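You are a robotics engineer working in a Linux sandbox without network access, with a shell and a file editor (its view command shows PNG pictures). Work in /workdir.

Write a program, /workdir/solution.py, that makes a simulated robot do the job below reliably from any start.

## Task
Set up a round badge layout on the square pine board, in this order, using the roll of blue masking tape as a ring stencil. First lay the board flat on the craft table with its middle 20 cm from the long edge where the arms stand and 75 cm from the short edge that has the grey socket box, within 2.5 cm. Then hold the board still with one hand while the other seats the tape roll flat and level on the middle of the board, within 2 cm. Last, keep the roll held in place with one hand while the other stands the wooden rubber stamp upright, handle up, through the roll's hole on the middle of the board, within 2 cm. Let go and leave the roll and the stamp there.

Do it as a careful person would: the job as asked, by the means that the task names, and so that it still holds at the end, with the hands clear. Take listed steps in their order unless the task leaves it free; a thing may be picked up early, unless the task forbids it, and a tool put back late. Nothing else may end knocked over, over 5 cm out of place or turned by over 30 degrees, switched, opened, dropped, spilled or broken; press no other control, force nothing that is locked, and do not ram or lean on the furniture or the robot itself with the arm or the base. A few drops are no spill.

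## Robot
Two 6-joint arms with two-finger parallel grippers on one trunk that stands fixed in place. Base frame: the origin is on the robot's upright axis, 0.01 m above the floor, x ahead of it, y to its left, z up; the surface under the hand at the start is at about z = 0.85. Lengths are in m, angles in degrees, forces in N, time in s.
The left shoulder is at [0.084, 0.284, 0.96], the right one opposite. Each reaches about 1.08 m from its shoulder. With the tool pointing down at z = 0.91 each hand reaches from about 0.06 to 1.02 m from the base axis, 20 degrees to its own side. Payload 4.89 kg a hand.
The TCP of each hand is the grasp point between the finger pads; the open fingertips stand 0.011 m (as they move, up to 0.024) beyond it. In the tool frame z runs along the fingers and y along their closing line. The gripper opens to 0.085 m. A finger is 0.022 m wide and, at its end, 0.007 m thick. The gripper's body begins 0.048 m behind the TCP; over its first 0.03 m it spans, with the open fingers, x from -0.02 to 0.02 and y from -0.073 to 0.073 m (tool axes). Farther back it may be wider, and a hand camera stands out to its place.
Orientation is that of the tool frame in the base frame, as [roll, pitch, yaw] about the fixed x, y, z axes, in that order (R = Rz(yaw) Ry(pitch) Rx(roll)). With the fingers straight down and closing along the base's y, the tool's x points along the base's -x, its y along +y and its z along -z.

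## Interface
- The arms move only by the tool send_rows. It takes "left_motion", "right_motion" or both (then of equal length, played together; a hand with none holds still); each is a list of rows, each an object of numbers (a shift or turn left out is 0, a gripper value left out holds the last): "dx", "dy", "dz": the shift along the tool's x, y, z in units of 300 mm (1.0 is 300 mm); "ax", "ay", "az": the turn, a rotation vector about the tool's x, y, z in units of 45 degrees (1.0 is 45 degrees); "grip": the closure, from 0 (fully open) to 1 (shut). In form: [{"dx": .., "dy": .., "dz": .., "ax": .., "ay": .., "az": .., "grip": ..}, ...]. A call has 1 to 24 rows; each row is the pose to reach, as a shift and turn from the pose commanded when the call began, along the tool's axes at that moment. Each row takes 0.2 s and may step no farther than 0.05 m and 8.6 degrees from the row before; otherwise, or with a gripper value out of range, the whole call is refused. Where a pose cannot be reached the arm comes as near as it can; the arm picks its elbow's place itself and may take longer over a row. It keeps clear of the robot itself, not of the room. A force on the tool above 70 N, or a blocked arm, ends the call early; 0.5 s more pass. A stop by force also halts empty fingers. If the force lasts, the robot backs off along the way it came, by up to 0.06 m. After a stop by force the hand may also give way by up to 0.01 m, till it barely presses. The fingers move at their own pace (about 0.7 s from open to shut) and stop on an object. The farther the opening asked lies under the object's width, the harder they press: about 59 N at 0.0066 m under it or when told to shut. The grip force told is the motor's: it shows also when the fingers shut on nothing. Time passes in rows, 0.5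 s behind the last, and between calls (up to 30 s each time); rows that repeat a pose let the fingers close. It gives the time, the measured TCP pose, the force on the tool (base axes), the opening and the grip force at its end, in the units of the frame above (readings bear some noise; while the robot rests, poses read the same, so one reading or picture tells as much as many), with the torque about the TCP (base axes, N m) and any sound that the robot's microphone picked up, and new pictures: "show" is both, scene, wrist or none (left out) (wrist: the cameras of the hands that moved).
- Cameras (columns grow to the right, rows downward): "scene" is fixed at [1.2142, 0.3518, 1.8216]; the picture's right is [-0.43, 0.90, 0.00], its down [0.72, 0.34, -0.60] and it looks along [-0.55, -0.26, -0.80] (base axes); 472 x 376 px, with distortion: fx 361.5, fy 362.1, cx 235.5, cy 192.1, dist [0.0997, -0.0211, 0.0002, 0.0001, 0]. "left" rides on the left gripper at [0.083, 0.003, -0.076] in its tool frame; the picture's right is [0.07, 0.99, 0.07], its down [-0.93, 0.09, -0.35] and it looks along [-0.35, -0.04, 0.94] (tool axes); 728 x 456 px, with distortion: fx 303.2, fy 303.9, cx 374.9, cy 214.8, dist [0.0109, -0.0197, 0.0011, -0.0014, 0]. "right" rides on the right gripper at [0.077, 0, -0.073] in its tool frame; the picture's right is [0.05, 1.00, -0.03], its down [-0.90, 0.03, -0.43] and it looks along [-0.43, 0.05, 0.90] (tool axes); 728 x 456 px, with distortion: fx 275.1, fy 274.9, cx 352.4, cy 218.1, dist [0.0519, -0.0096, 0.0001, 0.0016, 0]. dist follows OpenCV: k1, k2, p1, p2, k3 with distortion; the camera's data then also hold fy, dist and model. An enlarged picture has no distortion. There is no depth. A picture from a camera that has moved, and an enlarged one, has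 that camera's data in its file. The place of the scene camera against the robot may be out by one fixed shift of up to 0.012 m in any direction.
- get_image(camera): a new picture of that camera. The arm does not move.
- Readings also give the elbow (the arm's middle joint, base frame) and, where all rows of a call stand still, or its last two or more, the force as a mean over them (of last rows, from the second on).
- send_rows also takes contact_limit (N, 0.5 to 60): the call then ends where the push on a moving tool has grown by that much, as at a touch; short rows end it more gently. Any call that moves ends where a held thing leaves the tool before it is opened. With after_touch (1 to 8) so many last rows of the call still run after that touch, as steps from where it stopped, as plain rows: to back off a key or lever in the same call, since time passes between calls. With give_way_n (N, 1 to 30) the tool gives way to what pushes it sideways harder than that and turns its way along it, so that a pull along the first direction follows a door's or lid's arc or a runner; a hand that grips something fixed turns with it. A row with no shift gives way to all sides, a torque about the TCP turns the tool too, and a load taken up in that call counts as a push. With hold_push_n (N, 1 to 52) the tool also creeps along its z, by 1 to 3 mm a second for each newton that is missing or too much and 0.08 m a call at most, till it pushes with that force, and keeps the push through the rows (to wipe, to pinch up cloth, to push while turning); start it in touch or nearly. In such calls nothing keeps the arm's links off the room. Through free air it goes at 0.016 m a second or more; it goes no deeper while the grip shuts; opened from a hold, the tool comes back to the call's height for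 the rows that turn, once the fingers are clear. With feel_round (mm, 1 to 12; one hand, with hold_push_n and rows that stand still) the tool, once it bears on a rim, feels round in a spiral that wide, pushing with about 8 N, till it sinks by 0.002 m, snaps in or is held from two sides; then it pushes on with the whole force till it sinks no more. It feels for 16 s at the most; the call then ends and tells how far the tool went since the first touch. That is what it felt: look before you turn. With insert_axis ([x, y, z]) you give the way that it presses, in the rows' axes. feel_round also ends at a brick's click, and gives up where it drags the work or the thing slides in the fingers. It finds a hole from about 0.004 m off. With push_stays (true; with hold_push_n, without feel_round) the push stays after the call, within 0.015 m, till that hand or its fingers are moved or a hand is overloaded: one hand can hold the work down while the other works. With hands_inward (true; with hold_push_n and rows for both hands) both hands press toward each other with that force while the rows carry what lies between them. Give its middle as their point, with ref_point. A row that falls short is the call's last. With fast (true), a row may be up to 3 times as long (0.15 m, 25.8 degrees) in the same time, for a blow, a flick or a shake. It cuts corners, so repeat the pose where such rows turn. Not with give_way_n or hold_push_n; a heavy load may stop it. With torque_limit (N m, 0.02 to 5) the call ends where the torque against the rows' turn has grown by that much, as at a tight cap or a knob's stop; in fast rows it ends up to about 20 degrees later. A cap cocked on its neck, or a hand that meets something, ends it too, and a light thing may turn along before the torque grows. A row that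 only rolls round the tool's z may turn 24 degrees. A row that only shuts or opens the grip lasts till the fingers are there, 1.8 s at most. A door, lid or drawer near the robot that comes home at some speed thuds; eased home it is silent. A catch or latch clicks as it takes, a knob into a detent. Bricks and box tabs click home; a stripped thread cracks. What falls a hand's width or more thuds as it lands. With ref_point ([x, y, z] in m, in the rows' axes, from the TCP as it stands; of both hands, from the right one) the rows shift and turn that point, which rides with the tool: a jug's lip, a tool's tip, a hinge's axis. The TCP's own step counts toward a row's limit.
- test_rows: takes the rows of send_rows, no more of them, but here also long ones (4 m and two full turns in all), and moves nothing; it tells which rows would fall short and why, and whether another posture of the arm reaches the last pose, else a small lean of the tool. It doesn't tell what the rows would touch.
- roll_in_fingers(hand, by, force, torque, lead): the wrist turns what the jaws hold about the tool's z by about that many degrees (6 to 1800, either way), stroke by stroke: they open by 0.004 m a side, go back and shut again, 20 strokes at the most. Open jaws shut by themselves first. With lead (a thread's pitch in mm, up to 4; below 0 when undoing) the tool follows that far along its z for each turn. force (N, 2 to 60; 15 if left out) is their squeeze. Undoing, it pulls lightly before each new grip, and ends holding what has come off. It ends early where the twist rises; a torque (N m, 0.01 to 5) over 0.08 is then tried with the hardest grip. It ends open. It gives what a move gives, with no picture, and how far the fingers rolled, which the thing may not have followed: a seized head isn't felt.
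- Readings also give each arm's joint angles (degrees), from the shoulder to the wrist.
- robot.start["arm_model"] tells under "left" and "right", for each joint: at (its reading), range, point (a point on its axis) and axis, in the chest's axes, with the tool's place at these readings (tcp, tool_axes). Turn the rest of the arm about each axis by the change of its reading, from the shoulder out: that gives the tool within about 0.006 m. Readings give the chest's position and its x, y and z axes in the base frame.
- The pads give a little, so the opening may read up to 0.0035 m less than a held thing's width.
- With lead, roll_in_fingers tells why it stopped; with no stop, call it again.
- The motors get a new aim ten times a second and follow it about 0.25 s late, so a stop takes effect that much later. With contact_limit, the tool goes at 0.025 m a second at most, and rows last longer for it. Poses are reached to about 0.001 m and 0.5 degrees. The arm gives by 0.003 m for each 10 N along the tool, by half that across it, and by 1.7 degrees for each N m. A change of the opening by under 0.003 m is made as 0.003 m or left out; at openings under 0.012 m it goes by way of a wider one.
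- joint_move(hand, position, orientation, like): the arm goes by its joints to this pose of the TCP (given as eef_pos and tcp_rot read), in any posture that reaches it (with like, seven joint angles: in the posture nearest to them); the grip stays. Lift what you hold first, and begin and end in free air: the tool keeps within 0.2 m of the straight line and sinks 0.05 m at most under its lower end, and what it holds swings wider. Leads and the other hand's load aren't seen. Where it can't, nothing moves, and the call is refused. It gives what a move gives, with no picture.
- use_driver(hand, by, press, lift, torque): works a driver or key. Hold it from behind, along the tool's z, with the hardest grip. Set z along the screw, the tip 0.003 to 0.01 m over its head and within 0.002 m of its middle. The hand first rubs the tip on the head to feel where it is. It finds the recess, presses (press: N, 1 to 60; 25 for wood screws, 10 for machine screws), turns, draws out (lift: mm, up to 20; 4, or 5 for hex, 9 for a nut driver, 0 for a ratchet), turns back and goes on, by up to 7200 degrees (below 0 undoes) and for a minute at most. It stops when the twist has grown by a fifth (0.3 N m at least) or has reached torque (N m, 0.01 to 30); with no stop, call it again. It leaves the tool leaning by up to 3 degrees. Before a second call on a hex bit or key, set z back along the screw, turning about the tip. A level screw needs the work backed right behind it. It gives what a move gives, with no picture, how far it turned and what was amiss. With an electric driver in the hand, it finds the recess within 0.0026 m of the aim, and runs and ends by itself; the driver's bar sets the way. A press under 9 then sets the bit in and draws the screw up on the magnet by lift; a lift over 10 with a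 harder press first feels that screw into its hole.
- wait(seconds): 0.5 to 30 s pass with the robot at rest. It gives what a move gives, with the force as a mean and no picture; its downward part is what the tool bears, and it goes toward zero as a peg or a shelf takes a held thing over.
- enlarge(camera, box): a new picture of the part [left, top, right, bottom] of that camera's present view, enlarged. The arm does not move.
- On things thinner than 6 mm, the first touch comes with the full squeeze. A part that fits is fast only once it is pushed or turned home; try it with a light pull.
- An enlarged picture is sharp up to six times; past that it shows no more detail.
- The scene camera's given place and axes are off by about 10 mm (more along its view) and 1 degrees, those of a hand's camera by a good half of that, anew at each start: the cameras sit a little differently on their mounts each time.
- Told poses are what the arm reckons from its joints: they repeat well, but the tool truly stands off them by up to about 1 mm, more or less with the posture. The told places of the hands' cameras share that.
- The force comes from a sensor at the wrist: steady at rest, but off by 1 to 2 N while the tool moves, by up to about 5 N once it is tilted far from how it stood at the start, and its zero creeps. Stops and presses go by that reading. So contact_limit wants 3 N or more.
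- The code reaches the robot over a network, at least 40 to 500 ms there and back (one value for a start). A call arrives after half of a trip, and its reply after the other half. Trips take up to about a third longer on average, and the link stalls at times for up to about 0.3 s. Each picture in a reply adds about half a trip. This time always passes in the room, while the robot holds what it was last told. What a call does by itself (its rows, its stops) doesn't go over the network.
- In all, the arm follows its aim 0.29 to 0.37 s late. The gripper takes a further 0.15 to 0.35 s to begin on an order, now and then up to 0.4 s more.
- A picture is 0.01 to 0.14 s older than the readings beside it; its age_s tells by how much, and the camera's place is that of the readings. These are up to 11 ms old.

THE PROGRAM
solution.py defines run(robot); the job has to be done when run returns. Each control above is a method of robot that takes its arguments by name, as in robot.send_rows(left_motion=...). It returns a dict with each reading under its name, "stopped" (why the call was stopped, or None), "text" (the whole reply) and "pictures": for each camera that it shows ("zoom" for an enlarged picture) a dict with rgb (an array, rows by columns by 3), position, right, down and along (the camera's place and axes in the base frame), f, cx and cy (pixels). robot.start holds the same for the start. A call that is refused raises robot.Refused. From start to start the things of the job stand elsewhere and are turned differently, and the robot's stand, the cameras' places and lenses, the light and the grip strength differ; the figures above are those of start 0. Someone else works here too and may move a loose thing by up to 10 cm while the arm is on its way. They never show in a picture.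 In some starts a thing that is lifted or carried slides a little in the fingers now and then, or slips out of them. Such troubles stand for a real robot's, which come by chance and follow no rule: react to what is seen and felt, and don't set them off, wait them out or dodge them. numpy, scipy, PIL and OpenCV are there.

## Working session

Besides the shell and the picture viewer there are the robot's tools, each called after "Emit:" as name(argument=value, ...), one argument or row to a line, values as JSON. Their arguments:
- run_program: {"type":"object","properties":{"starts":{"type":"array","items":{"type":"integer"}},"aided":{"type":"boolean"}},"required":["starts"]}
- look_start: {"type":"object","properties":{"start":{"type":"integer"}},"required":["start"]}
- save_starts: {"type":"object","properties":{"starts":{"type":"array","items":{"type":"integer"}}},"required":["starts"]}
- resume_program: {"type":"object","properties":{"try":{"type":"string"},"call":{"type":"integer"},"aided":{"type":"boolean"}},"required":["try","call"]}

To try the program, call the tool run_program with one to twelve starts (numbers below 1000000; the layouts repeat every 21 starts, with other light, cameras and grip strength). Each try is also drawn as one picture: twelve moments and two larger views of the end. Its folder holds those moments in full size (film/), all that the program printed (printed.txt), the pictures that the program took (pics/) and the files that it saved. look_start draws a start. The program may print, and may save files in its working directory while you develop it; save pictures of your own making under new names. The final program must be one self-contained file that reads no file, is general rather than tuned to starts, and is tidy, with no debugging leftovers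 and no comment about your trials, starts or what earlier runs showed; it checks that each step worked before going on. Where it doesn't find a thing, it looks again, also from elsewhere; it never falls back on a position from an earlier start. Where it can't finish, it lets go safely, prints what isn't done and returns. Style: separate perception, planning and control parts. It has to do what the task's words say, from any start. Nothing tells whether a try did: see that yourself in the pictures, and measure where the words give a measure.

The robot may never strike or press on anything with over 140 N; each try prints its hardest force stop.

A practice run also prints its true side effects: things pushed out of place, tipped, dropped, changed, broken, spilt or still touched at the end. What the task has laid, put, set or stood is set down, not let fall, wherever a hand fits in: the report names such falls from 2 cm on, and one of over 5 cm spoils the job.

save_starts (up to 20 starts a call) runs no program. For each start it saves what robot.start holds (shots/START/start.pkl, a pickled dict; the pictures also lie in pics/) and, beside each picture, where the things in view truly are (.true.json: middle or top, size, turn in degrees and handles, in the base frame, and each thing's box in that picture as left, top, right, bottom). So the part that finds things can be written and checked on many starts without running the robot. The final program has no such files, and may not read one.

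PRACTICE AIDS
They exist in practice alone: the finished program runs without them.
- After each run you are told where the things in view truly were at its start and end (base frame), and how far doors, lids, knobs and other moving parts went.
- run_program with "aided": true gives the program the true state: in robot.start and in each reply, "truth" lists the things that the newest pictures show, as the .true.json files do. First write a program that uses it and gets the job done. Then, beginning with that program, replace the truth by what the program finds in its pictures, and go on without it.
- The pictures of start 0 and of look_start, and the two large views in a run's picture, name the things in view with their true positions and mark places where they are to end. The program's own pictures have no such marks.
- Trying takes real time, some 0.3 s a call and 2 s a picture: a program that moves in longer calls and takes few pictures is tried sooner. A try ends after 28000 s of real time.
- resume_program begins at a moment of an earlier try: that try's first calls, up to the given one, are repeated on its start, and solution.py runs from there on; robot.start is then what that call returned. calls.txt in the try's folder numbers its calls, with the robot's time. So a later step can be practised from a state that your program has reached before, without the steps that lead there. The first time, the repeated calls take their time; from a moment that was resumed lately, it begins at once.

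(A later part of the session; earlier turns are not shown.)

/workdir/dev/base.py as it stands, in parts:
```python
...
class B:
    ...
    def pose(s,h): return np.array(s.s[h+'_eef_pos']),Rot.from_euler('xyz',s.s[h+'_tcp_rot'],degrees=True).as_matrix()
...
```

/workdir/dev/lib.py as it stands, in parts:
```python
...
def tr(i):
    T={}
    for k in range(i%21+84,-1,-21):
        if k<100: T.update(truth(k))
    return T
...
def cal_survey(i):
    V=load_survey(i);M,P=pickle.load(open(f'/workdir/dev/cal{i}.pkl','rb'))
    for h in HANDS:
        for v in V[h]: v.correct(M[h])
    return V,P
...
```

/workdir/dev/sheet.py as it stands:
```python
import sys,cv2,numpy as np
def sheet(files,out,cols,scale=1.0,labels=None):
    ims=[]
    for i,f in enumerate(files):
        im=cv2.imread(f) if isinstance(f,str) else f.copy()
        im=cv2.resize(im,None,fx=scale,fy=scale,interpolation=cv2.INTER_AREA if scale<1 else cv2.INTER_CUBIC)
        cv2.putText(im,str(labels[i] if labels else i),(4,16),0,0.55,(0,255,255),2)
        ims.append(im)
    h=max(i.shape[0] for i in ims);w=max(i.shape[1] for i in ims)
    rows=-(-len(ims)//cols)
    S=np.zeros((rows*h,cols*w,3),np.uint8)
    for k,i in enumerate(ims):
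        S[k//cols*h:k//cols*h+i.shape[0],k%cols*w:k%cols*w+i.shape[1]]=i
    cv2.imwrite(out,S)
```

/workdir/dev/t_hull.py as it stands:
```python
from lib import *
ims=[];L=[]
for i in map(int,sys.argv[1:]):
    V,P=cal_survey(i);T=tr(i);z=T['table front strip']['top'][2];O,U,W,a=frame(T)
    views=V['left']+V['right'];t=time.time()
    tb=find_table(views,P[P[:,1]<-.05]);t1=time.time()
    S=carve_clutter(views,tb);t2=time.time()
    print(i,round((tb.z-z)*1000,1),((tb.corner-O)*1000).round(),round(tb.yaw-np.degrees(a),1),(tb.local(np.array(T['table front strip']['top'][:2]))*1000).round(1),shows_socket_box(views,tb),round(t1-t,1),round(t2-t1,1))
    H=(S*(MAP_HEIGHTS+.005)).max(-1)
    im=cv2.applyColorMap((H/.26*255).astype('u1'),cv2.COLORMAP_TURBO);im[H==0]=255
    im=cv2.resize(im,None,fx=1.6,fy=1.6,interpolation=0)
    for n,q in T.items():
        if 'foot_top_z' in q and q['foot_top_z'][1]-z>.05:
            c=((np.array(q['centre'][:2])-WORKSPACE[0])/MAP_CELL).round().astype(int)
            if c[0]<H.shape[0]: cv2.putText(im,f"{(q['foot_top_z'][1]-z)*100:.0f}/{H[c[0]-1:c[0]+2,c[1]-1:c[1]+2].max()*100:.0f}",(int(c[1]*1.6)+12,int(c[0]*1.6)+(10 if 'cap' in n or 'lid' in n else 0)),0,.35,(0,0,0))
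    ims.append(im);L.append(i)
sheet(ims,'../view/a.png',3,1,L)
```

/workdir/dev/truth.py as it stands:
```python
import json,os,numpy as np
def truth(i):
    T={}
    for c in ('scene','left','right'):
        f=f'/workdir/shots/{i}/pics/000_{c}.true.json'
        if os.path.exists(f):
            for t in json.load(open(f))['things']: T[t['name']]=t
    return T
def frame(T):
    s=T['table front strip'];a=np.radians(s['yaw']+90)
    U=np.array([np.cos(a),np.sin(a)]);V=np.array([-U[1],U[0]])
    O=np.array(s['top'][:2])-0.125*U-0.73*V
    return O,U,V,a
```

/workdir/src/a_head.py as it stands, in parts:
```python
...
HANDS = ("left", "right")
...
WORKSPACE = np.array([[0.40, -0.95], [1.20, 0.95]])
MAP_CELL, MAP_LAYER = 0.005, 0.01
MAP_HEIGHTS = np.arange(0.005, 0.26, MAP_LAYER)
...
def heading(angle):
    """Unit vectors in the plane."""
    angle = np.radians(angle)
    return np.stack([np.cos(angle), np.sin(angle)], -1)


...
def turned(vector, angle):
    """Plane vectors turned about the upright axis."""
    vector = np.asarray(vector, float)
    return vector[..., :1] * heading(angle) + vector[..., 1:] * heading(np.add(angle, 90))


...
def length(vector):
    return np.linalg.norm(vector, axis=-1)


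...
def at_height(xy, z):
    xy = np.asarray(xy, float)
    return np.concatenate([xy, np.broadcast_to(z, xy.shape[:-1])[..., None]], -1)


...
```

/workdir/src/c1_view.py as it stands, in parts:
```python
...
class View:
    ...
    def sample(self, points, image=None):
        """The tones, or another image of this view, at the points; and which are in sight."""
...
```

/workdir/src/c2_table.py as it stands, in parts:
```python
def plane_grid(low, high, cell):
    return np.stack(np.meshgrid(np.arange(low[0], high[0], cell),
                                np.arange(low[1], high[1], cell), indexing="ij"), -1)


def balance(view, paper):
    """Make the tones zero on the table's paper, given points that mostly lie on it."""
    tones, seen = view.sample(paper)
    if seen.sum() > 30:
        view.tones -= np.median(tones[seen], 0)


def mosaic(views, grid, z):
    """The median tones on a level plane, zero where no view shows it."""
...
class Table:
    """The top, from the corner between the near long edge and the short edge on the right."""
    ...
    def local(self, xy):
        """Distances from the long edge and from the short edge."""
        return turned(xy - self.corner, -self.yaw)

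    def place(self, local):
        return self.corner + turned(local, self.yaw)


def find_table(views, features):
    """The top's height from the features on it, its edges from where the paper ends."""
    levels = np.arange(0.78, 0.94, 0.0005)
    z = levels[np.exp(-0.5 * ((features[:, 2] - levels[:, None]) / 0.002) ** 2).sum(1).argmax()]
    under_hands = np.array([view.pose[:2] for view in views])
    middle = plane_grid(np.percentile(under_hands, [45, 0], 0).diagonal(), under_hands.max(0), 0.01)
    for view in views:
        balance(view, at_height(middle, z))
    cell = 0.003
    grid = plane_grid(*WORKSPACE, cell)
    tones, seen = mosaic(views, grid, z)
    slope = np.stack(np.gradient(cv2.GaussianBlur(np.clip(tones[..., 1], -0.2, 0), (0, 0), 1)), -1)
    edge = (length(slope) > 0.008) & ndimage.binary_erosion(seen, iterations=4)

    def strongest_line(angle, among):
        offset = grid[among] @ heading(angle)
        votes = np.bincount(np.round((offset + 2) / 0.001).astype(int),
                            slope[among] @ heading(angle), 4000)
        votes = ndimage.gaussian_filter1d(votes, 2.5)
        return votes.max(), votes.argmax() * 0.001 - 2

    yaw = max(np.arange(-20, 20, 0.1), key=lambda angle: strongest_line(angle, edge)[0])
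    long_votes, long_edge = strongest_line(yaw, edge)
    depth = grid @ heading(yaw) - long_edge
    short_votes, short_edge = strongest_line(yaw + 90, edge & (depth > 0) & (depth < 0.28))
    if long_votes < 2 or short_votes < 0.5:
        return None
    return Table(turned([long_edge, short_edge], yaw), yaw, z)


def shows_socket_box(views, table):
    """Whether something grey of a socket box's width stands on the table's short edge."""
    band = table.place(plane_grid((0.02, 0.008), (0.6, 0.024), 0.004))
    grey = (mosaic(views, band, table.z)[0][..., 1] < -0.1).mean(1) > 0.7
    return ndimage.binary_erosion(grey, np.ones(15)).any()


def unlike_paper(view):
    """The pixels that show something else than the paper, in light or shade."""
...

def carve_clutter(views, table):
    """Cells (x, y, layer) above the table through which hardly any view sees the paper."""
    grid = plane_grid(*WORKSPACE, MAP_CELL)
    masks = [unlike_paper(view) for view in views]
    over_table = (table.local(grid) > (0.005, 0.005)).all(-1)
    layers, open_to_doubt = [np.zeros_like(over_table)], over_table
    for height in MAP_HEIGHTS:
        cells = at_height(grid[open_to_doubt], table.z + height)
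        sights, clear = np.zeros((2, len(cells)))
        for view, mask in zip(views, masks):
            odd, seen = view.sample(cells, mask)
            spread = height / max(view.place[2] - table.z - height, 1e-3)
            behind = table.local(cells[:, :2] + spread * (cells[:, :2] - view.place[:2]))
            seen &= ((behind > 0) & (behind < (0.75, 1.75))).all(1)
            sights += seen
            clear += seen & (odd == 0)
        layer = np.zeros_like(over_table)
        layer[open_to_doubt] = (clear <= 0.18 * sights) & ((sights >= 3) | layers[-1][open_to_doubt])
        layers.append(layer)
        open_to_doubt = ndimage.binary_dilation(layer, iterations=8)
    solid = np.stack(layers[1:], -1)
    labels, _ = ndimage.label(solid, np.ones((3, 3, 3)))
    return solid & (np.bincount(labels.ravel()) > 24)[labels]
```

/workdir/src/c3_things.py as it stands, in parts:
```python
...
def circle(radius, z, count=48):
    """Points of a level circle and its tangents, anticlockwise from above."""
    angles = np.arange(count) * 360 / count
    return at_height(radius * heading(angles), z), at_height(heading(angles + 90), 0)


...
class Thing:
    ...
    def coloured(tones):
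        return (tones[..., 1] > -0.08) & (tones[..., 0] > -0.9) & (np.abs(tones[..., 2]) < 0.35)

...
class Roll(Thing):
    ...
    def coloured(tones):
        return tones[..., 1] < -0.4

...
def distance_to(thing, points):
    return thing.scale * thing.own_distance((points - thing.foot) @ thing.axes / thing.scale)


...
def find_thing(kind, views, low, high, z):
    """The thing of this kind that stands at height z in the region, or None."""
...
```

View /workdir/view/a.png

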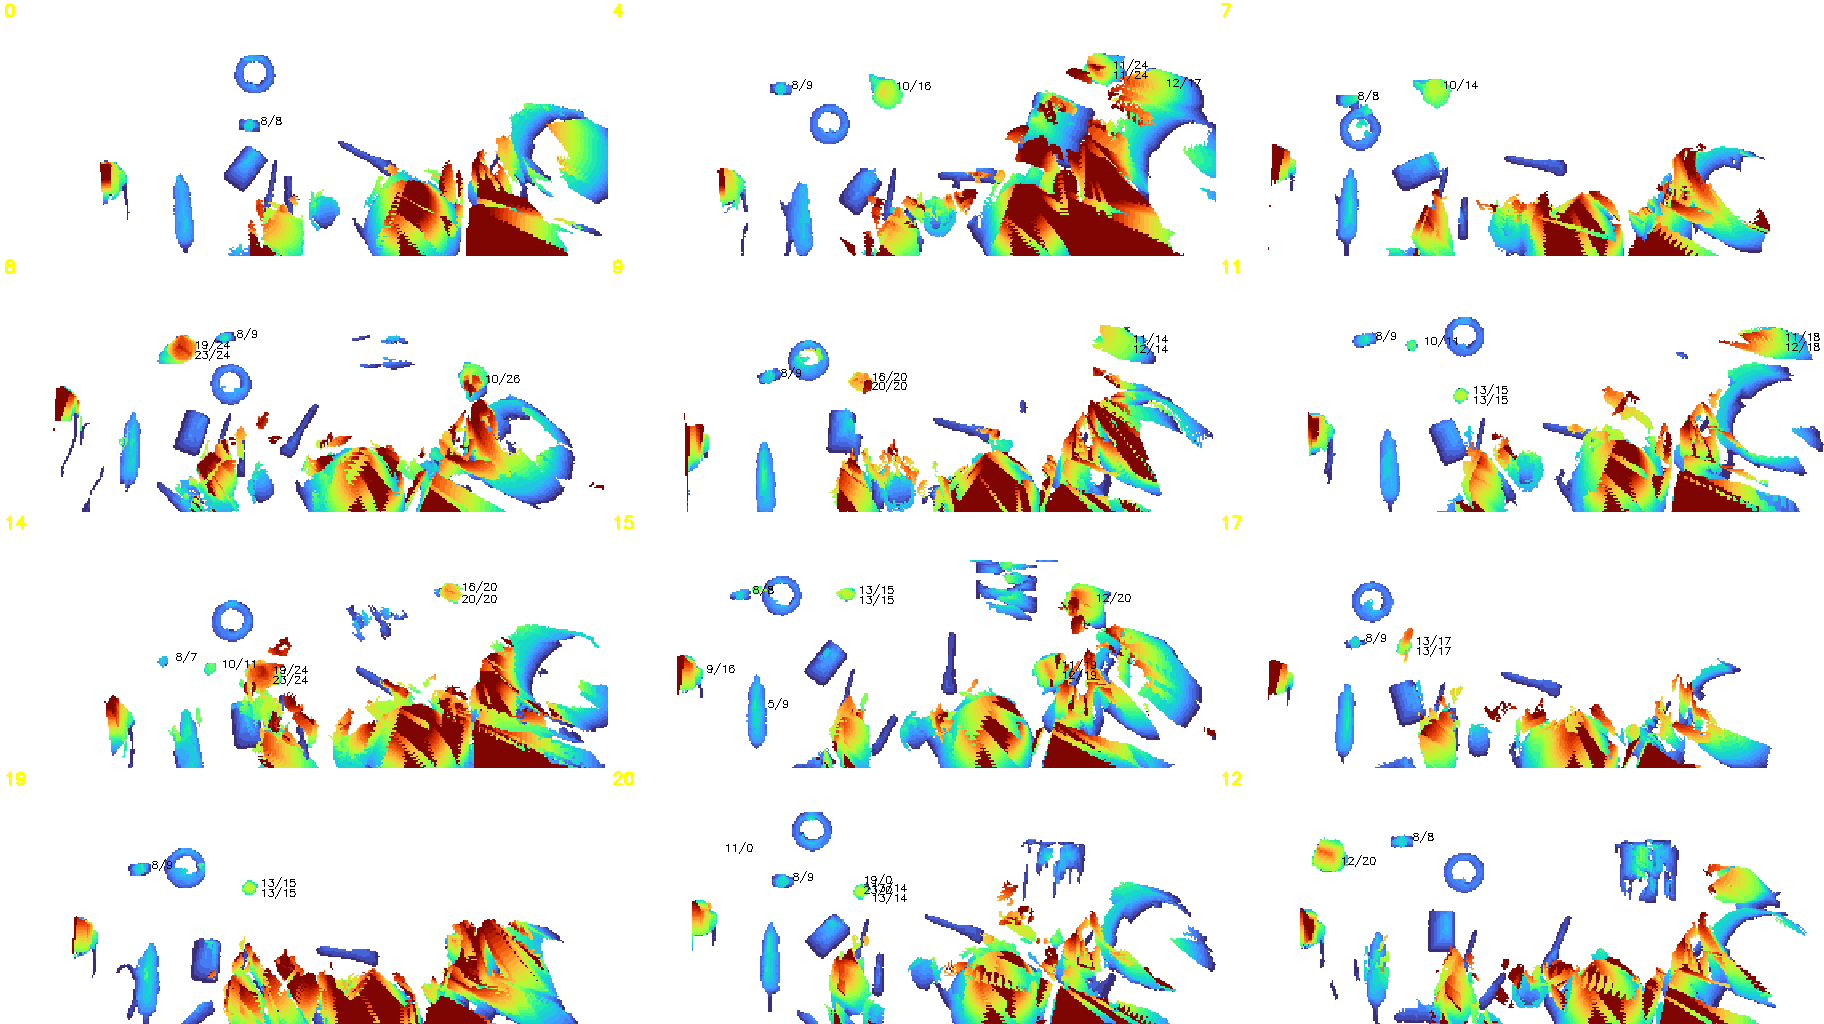

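```bash
cd /workdir && python - <<'E'
import re
s=open('src/c2_table.py').read()
a=s.index('def find_table');b=s.index('def shows_socket_box')
s=s[:a]+'''def table_from_edges(views, z, cell=0.003):
    """The two edges at which the paper ends and the greyer floor begins, or None."""
    grid = plane_grid(*WORKSPACE, cell)
    tones, seen = mosaic(views, grid, z)
    slope = np.stack(np.gradient(cv2.GaussianBlur(np.clip(tones[..., 1], -0.2, 0), (0, 0), 1)), -1)
    edge = (length(slope) > 0.008) & ndimage.binary_erosion(seen, iterations=4)

    def strongest_line(angle, among):
        offset = grid[among] @ heading(angle)
        votes = np.bincount(np.round((offset + 2) / 0.001).astype(int),
                            slope[among] @ heading(angle), 4000)
        votes = ndimage.gaussian_filter1d(votes, 2.5)
        return votes.max(), votes.argmax() * 0.001 - 2

    yaw = max(np.arange(-20, 20, 0.1), key=lambda angle: strongest_line(angle, edge)[0])
    long_votes, long_edge = strongest_line(yaw, edge)
    depth = grid @ heading(yaw) - long_edge
    short_votes, short_edge = strongest_line(yaw + 90, edge & (depth > 0) & (depth < 0.28))
    if long_votes < 2 or short_votes < 0.5:
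        return None
    return Table(turned([long_edge, short_edge], yaw), yaw, z)


def find_table(views, features):
    """The top's height from the features on it, then its edges."""
    levels = np.arange(0.78, 0.94, 0.0005)
    z = levels[np.exp(-0.5 * ((features[:, 2] - levels[:, None]) / 0.002) ** 2).sum(1).argmax()]
    under_hands = np.array([view.pose[:2] for view in views])
    middle = plane_grid(np.percentile(under_hands, [45, 0], 0).diagonal(), under_hands.max(0), 0.01)
    for view in views:
        balance(view, at_height(middle, z))
    table = table_from_edges(views, z)
    if table is None:
        return None
    # A camera in front of the table takes the table's side for more of the top.
    overhead = [view for view in views if table.local(view.place[:2])[0] > 0]
    return (table_from_edges(overhead, z) if overhead else None) or table


'''+s[b:]
a=s.index('def carve_clutter')
s=s[:a]+'''def carve_clutter(views, table, board):
    """Cells (x, y, layer) through which hardly any view sees the paper or the board."""
    grid = plane_grid(*WORKSPACE, MAP_CELL)
    masks = [unlike_paper(view) for view in views]
    over_table = (table.local(grid) > (0.005, 0.005)).all(-1)
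    layers, open_to_doubt = [np.zeros_like(over_table)], over_table
    for height in MAP_HEIGHTS:
        cells = at_height(grid[open_to_doubt], table.z + height)
        sights, clear = np.zeros((2, len(cells)))
        for view, mask in zip(views, masks):
            odd, seen = view.sample(cells, mask)
            spread = height / max(view.place[2] - table.z - height, 1e-3)
            behind = cells[:, :2] + spread * (cells[:, :2] - view.place[:2])
            seen &= ((table.local(behind) > 0) & (table.local(behind) < (0.75, 1.75))).all(1)
            wood = board.coloured(view.sample(cells)[0])
            wood &= distance_to(board, at_height(behind, table.z)) < 0.006
            sights += seen
            clear += seen & ((odd == 0) | wood)
        layer = np.zeros_like(over_table)
        layer[open_to_doubt] = (clear <= 0.18 * sights) & ((sights >= 3) | layers[-1][open_to_doubt])
        layers.append(layer)
        # Only low down may a part, such as a handle, stand out far from what is under it.
        open_to_doubt = ndimage.binary_dilation(layer, iterations=4 if height < 0.08 else 1)
    solid = np.stack(layers[1:], -1)
    labels, _ = ndimage.label(solid, np.ones((3, 3, 3)))
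    return solid & (np.bincount(labels.ravel()) > 24)[labels]


'''
open('src/c2_table.py','w').write(s)
s=open('dev/t_hull.py').read()
s=s.replace("S=carve_clutter(views,tb)","S=carve_clutter(views,tb,find_thing(Board,views,*WORKSPACE,tb.z))").replace("for n,q in T.items()","for n,q in truth(i).items()")
s=s.replace("    im=cv2.resize(im,None,fx=1.6,fy=1.6,interpolation=0)","    g=(tb.place([.2,.75])-WORKSPACE[0])/MAP_CELL;cv2.circle(im,(int(g[1]),int(g[0])),19,(0,0,0),1)\n    im=cv2.resize(im,None,fx=1.3,fy=1.3,interpolation=0)").replace("*1.6","*1.3")
open('dev/t_hull.py','w').write(s)
E
cd dev; python t_hull.py 0 4 7 8 9 11 14 15 17 19 20 12 1 2 3 5 6 10
```

```text
0 -0.5 [-5. -1.] -0.3 [126.4 730.9] True 1.4 3.7
4 1.0 [-5. -2.] -0.2 [127.1 731.6] True 1.3 4.0
7 0.5 [ 5. -3.] 0.5 [126.2 731.7] True 1.3 3.8
8 0.5 [-2. -2.] 0.0 [127.2 731.7] True 1.3 4.0
9 -0.0 [-6. -2.] -0.4 [125.9 732.2] True 1.3 3.9
11 -0.5 [-2. -2.] -0.1 [125.7 731.9] True 1.3 3.8
14 -1.0 [-3. -2.] -0.1 [127.2 731.7] True 1.4 3.9
15 -1.5 [-6. -2.] -0.4 [125.8 732.9] True 1.4 3.9
17 -0.0 [-2.  1.] -0.2 [124.9 729.2] True 1.2 3.5
19 1.5 [ 1. -3.] 0.1 [125.2 732.2] True 1.2 3.7
20 0.5 [-5. -0.] -0.2 [127. 731.] True 1.4 3.6
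12 -0.0 [-1. -2.] 0.0 [126.1 731.6] True 1.4 3.4
1 -1.0 [ 2. -2.] 0.2 [125.4 731.5] True 1.1 3.2
2 1.5 [-8.  0.] -0.4 [127.5 730.3] True 1.2 3.5
3 0.5 [ 6. -1.] 0.5 [125.3 729.7] True 1.2 3.5
5 -0.0 [ 5. -3.] 0.4 [125.3 731.7] True 1.1 3.2
6 1.5 [-7. -0.] -0.5 [125.2 731. ] True 1.4 3.6
10 -0.0 [-3. -0.] -0.1 [126.5 730.7] True 1.1 3.3
```

View /workdir/view/a.png

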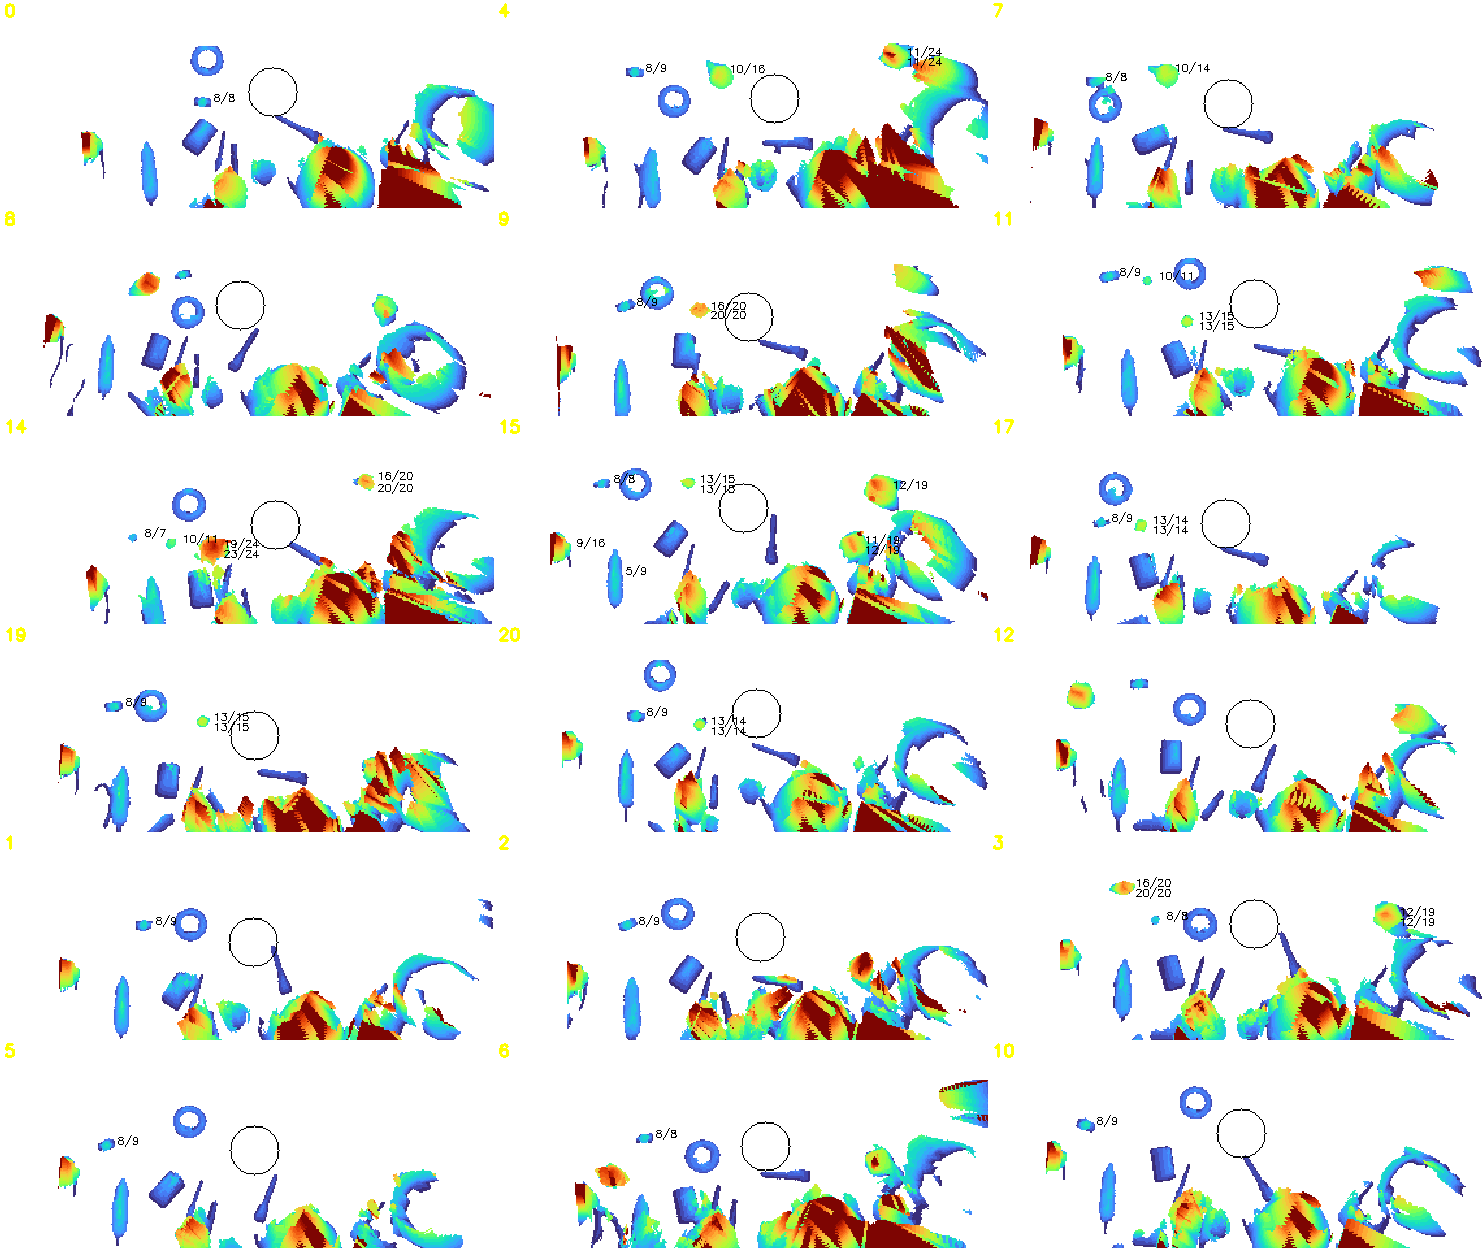

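```bash
cd /workdir
cd dev; cat > t.py <<'E'
from lib import *
for i in (0,4,39,55):
    V,P=cal_survey(i);T=tr(i);O,U,W,a=frame(T);tb=Table(O,np.degrees(a),T['table front strip']['top'][2])
    for h in HANDS:
        o=[]
        for v in V[h]:
            t,s=v.sample(at_height(tb.place(plane_grid((.02,.02),(.3,1.4),.01)),tb.z))
            if s.sum()>30:o.append(np.median(t[s],0))
        print(i,h,np.mean(o,0),np.std(o,0))
R=pickle.load(open('/workdir/runs/008_start0/survey.pkl','rb'));print({k:v for k,v in R[1].items() if k not in('pictures',)});print(R[1]['pictures']['left'].keys())
print(R[0]['arm_model']['left']['range'])
E
python t.py
```

```text
0 left [4.8538 0.2378 0.0835] [0.0659 0.0029 0.0018]
0 right [4.7259 0.2209 0.0035] [0.0793 0.005  0.0033]
4 left [4.8539 0.3372 0.1298] [0.0559 0.0021 0.0041]
4 right [4.7849 0.3363 0.1767] [0.0585 0.0085 0.0057]
39 left [5.0062 0.1709 0.1163] [0.043  0.002  0.0024]
39 right [4.7821 0.2586 0.0988] [0.0548 0.0078 0.0086]
55 left [5.1136 0.3089 0.283 ] [0.0393 0.0037 0.0026]
55 right [5.1247 0.3327 0.1536] [0.0523 0.0069 0.0037]
{'stopped': None, 'text': "time_s: 3.6\nleft_eef_pos: [0.6202, 0.5502, 1.1997]\nleft_tcp_rot: [-179.8, 0.0, -179.9]\nleft_ft_force: [0.2, -0.5, 0.4]\nleft_ft_torque: [0.07, 0.03, 0.0]\nleft_width: 0.0853\nleft_grasp_force: 0.0\nleft_joint angles: [-26.6, 9.8, 0.0, 70.9, 80.6, 89.9, -26.5]\nleft_elbow: [0.128, 0.446, 1.3788]\nright_eef_pos: [0.6203, -0.0997, 1.1999]\nright_tcp_rot: [180.0, 0.0, -179.9]\nright_ft_force: [-0.3, -0.5, -0.8]\nright_ft_torque: [0.05, -0.06, 0.0]\nright_width: 0.0853\nright_grasp_force: 0.1\nright_joint angles: [17.8, 20.5, 0.0, 57.2, 77.6, 90.0, 17.7]\nright_elbow: [0.1989, -0.3681, 1.3578]\nleft joints allow a turn about the tool's z of: [140.0, -200.0]\nright joints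 allow a turn about the tool's z of: [150.0, -190.0]\nchest position: [-0.0001, 0.0, 0.96]\nchest axes: [[1.0, 0.0001, 0.0001], [-0.0001, 1.0, 0.0001], [-0.0001, -0.0001, 1.0]]", 'time_s': 3.6, 'left_eef_pos': [0.6202, 0.5502, 1.1997], 'left_tcp_rot': [-179.8, 0.0, -179.9], 'left_ft_force': [0.2, -0.5, 0.4], 'left_ft_torque': [0.07, 0.03, 0.0], 'left_width': 0.0853, 'left_grasp_force': 0.0, 'left_joint angles': [-26.6, 9.8, 0.0, 70.9, 80.6, 89.9, -26.5], 'left_elbow': [0.128, 0.446, 1.3788], 'right_eef_pos': [0.6203, -0.0997, 1.1999], 'right_tcp_rot': [180.0, 0.0, -179.9], 'right_ft_force': [-0.3, -0.5, -0.8], 'right_ft_torque': [0.05, -0.06, 0.0], 'right_width': 0.0853, 'right_grasp_force': 0.1, 'right_joint angles': [17.8, 20.5, 0.0, 57.2, 77.6, 90.0, 17.7], 'right_elbow': [0.1989, -0.3681, 1.3578], "left joints allow a turn about the tool's z of": [140.0, -200.0], "right joints allow a turn about the tool's z of": [150.0, -190.0], 'chest position': [-0.0001, 0.0, 0.96], 'chest axes': [[1.0, 0.0001, 0.0001], [-0.0001, 1.0, 0.0001], [-0.0001, -0.0001, 1.0]], 'truth': [{'name': 'square pine plaque', 'centre': [0.699, 0.506, 0.856], 'size': [0.19, 0.19, 0.012], 'yaw': -178.0, 'tilt': 0, 'foot_top_z': [0.85, 0.862]}, {'name': 'table front strip', 'top': [0.682, 0.07, 0.85], 'size': [1.16, 0.244], 'yaw': -85.0}, {'name': 'masking tape', 'centre': [0.627, -0.156, 0.863], 'size': [0.112, 0.112, 0.025], 'yaw': 164.0, 'tilt': 0, 'foot_top_z': [0.85, 0.875]}, {'name': 'rubber stamp', 'centre': [0.79, -0.175, 0.889], 'size': [0.062, 0.032, 0.078], 'yaw': -97.0, 'tilt': 0, 'foot_top_z': [0.85, 0.928], 'handles': [[0.79, -0.175, 0.911]]}]}
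dict_keys(['position', 'right', 'down', 'along', 'f', 'cx', 'cy', 'fy', 'dist', 'model', 'age_s', 'rgb'])
[[-170.0, 170.0], [-95.0, 112.0], [0.0, 0.0], [2.0, 164.0], [-66.0, 273.0], [-170.0, 170.0], [-175.0, 175.0]]
```

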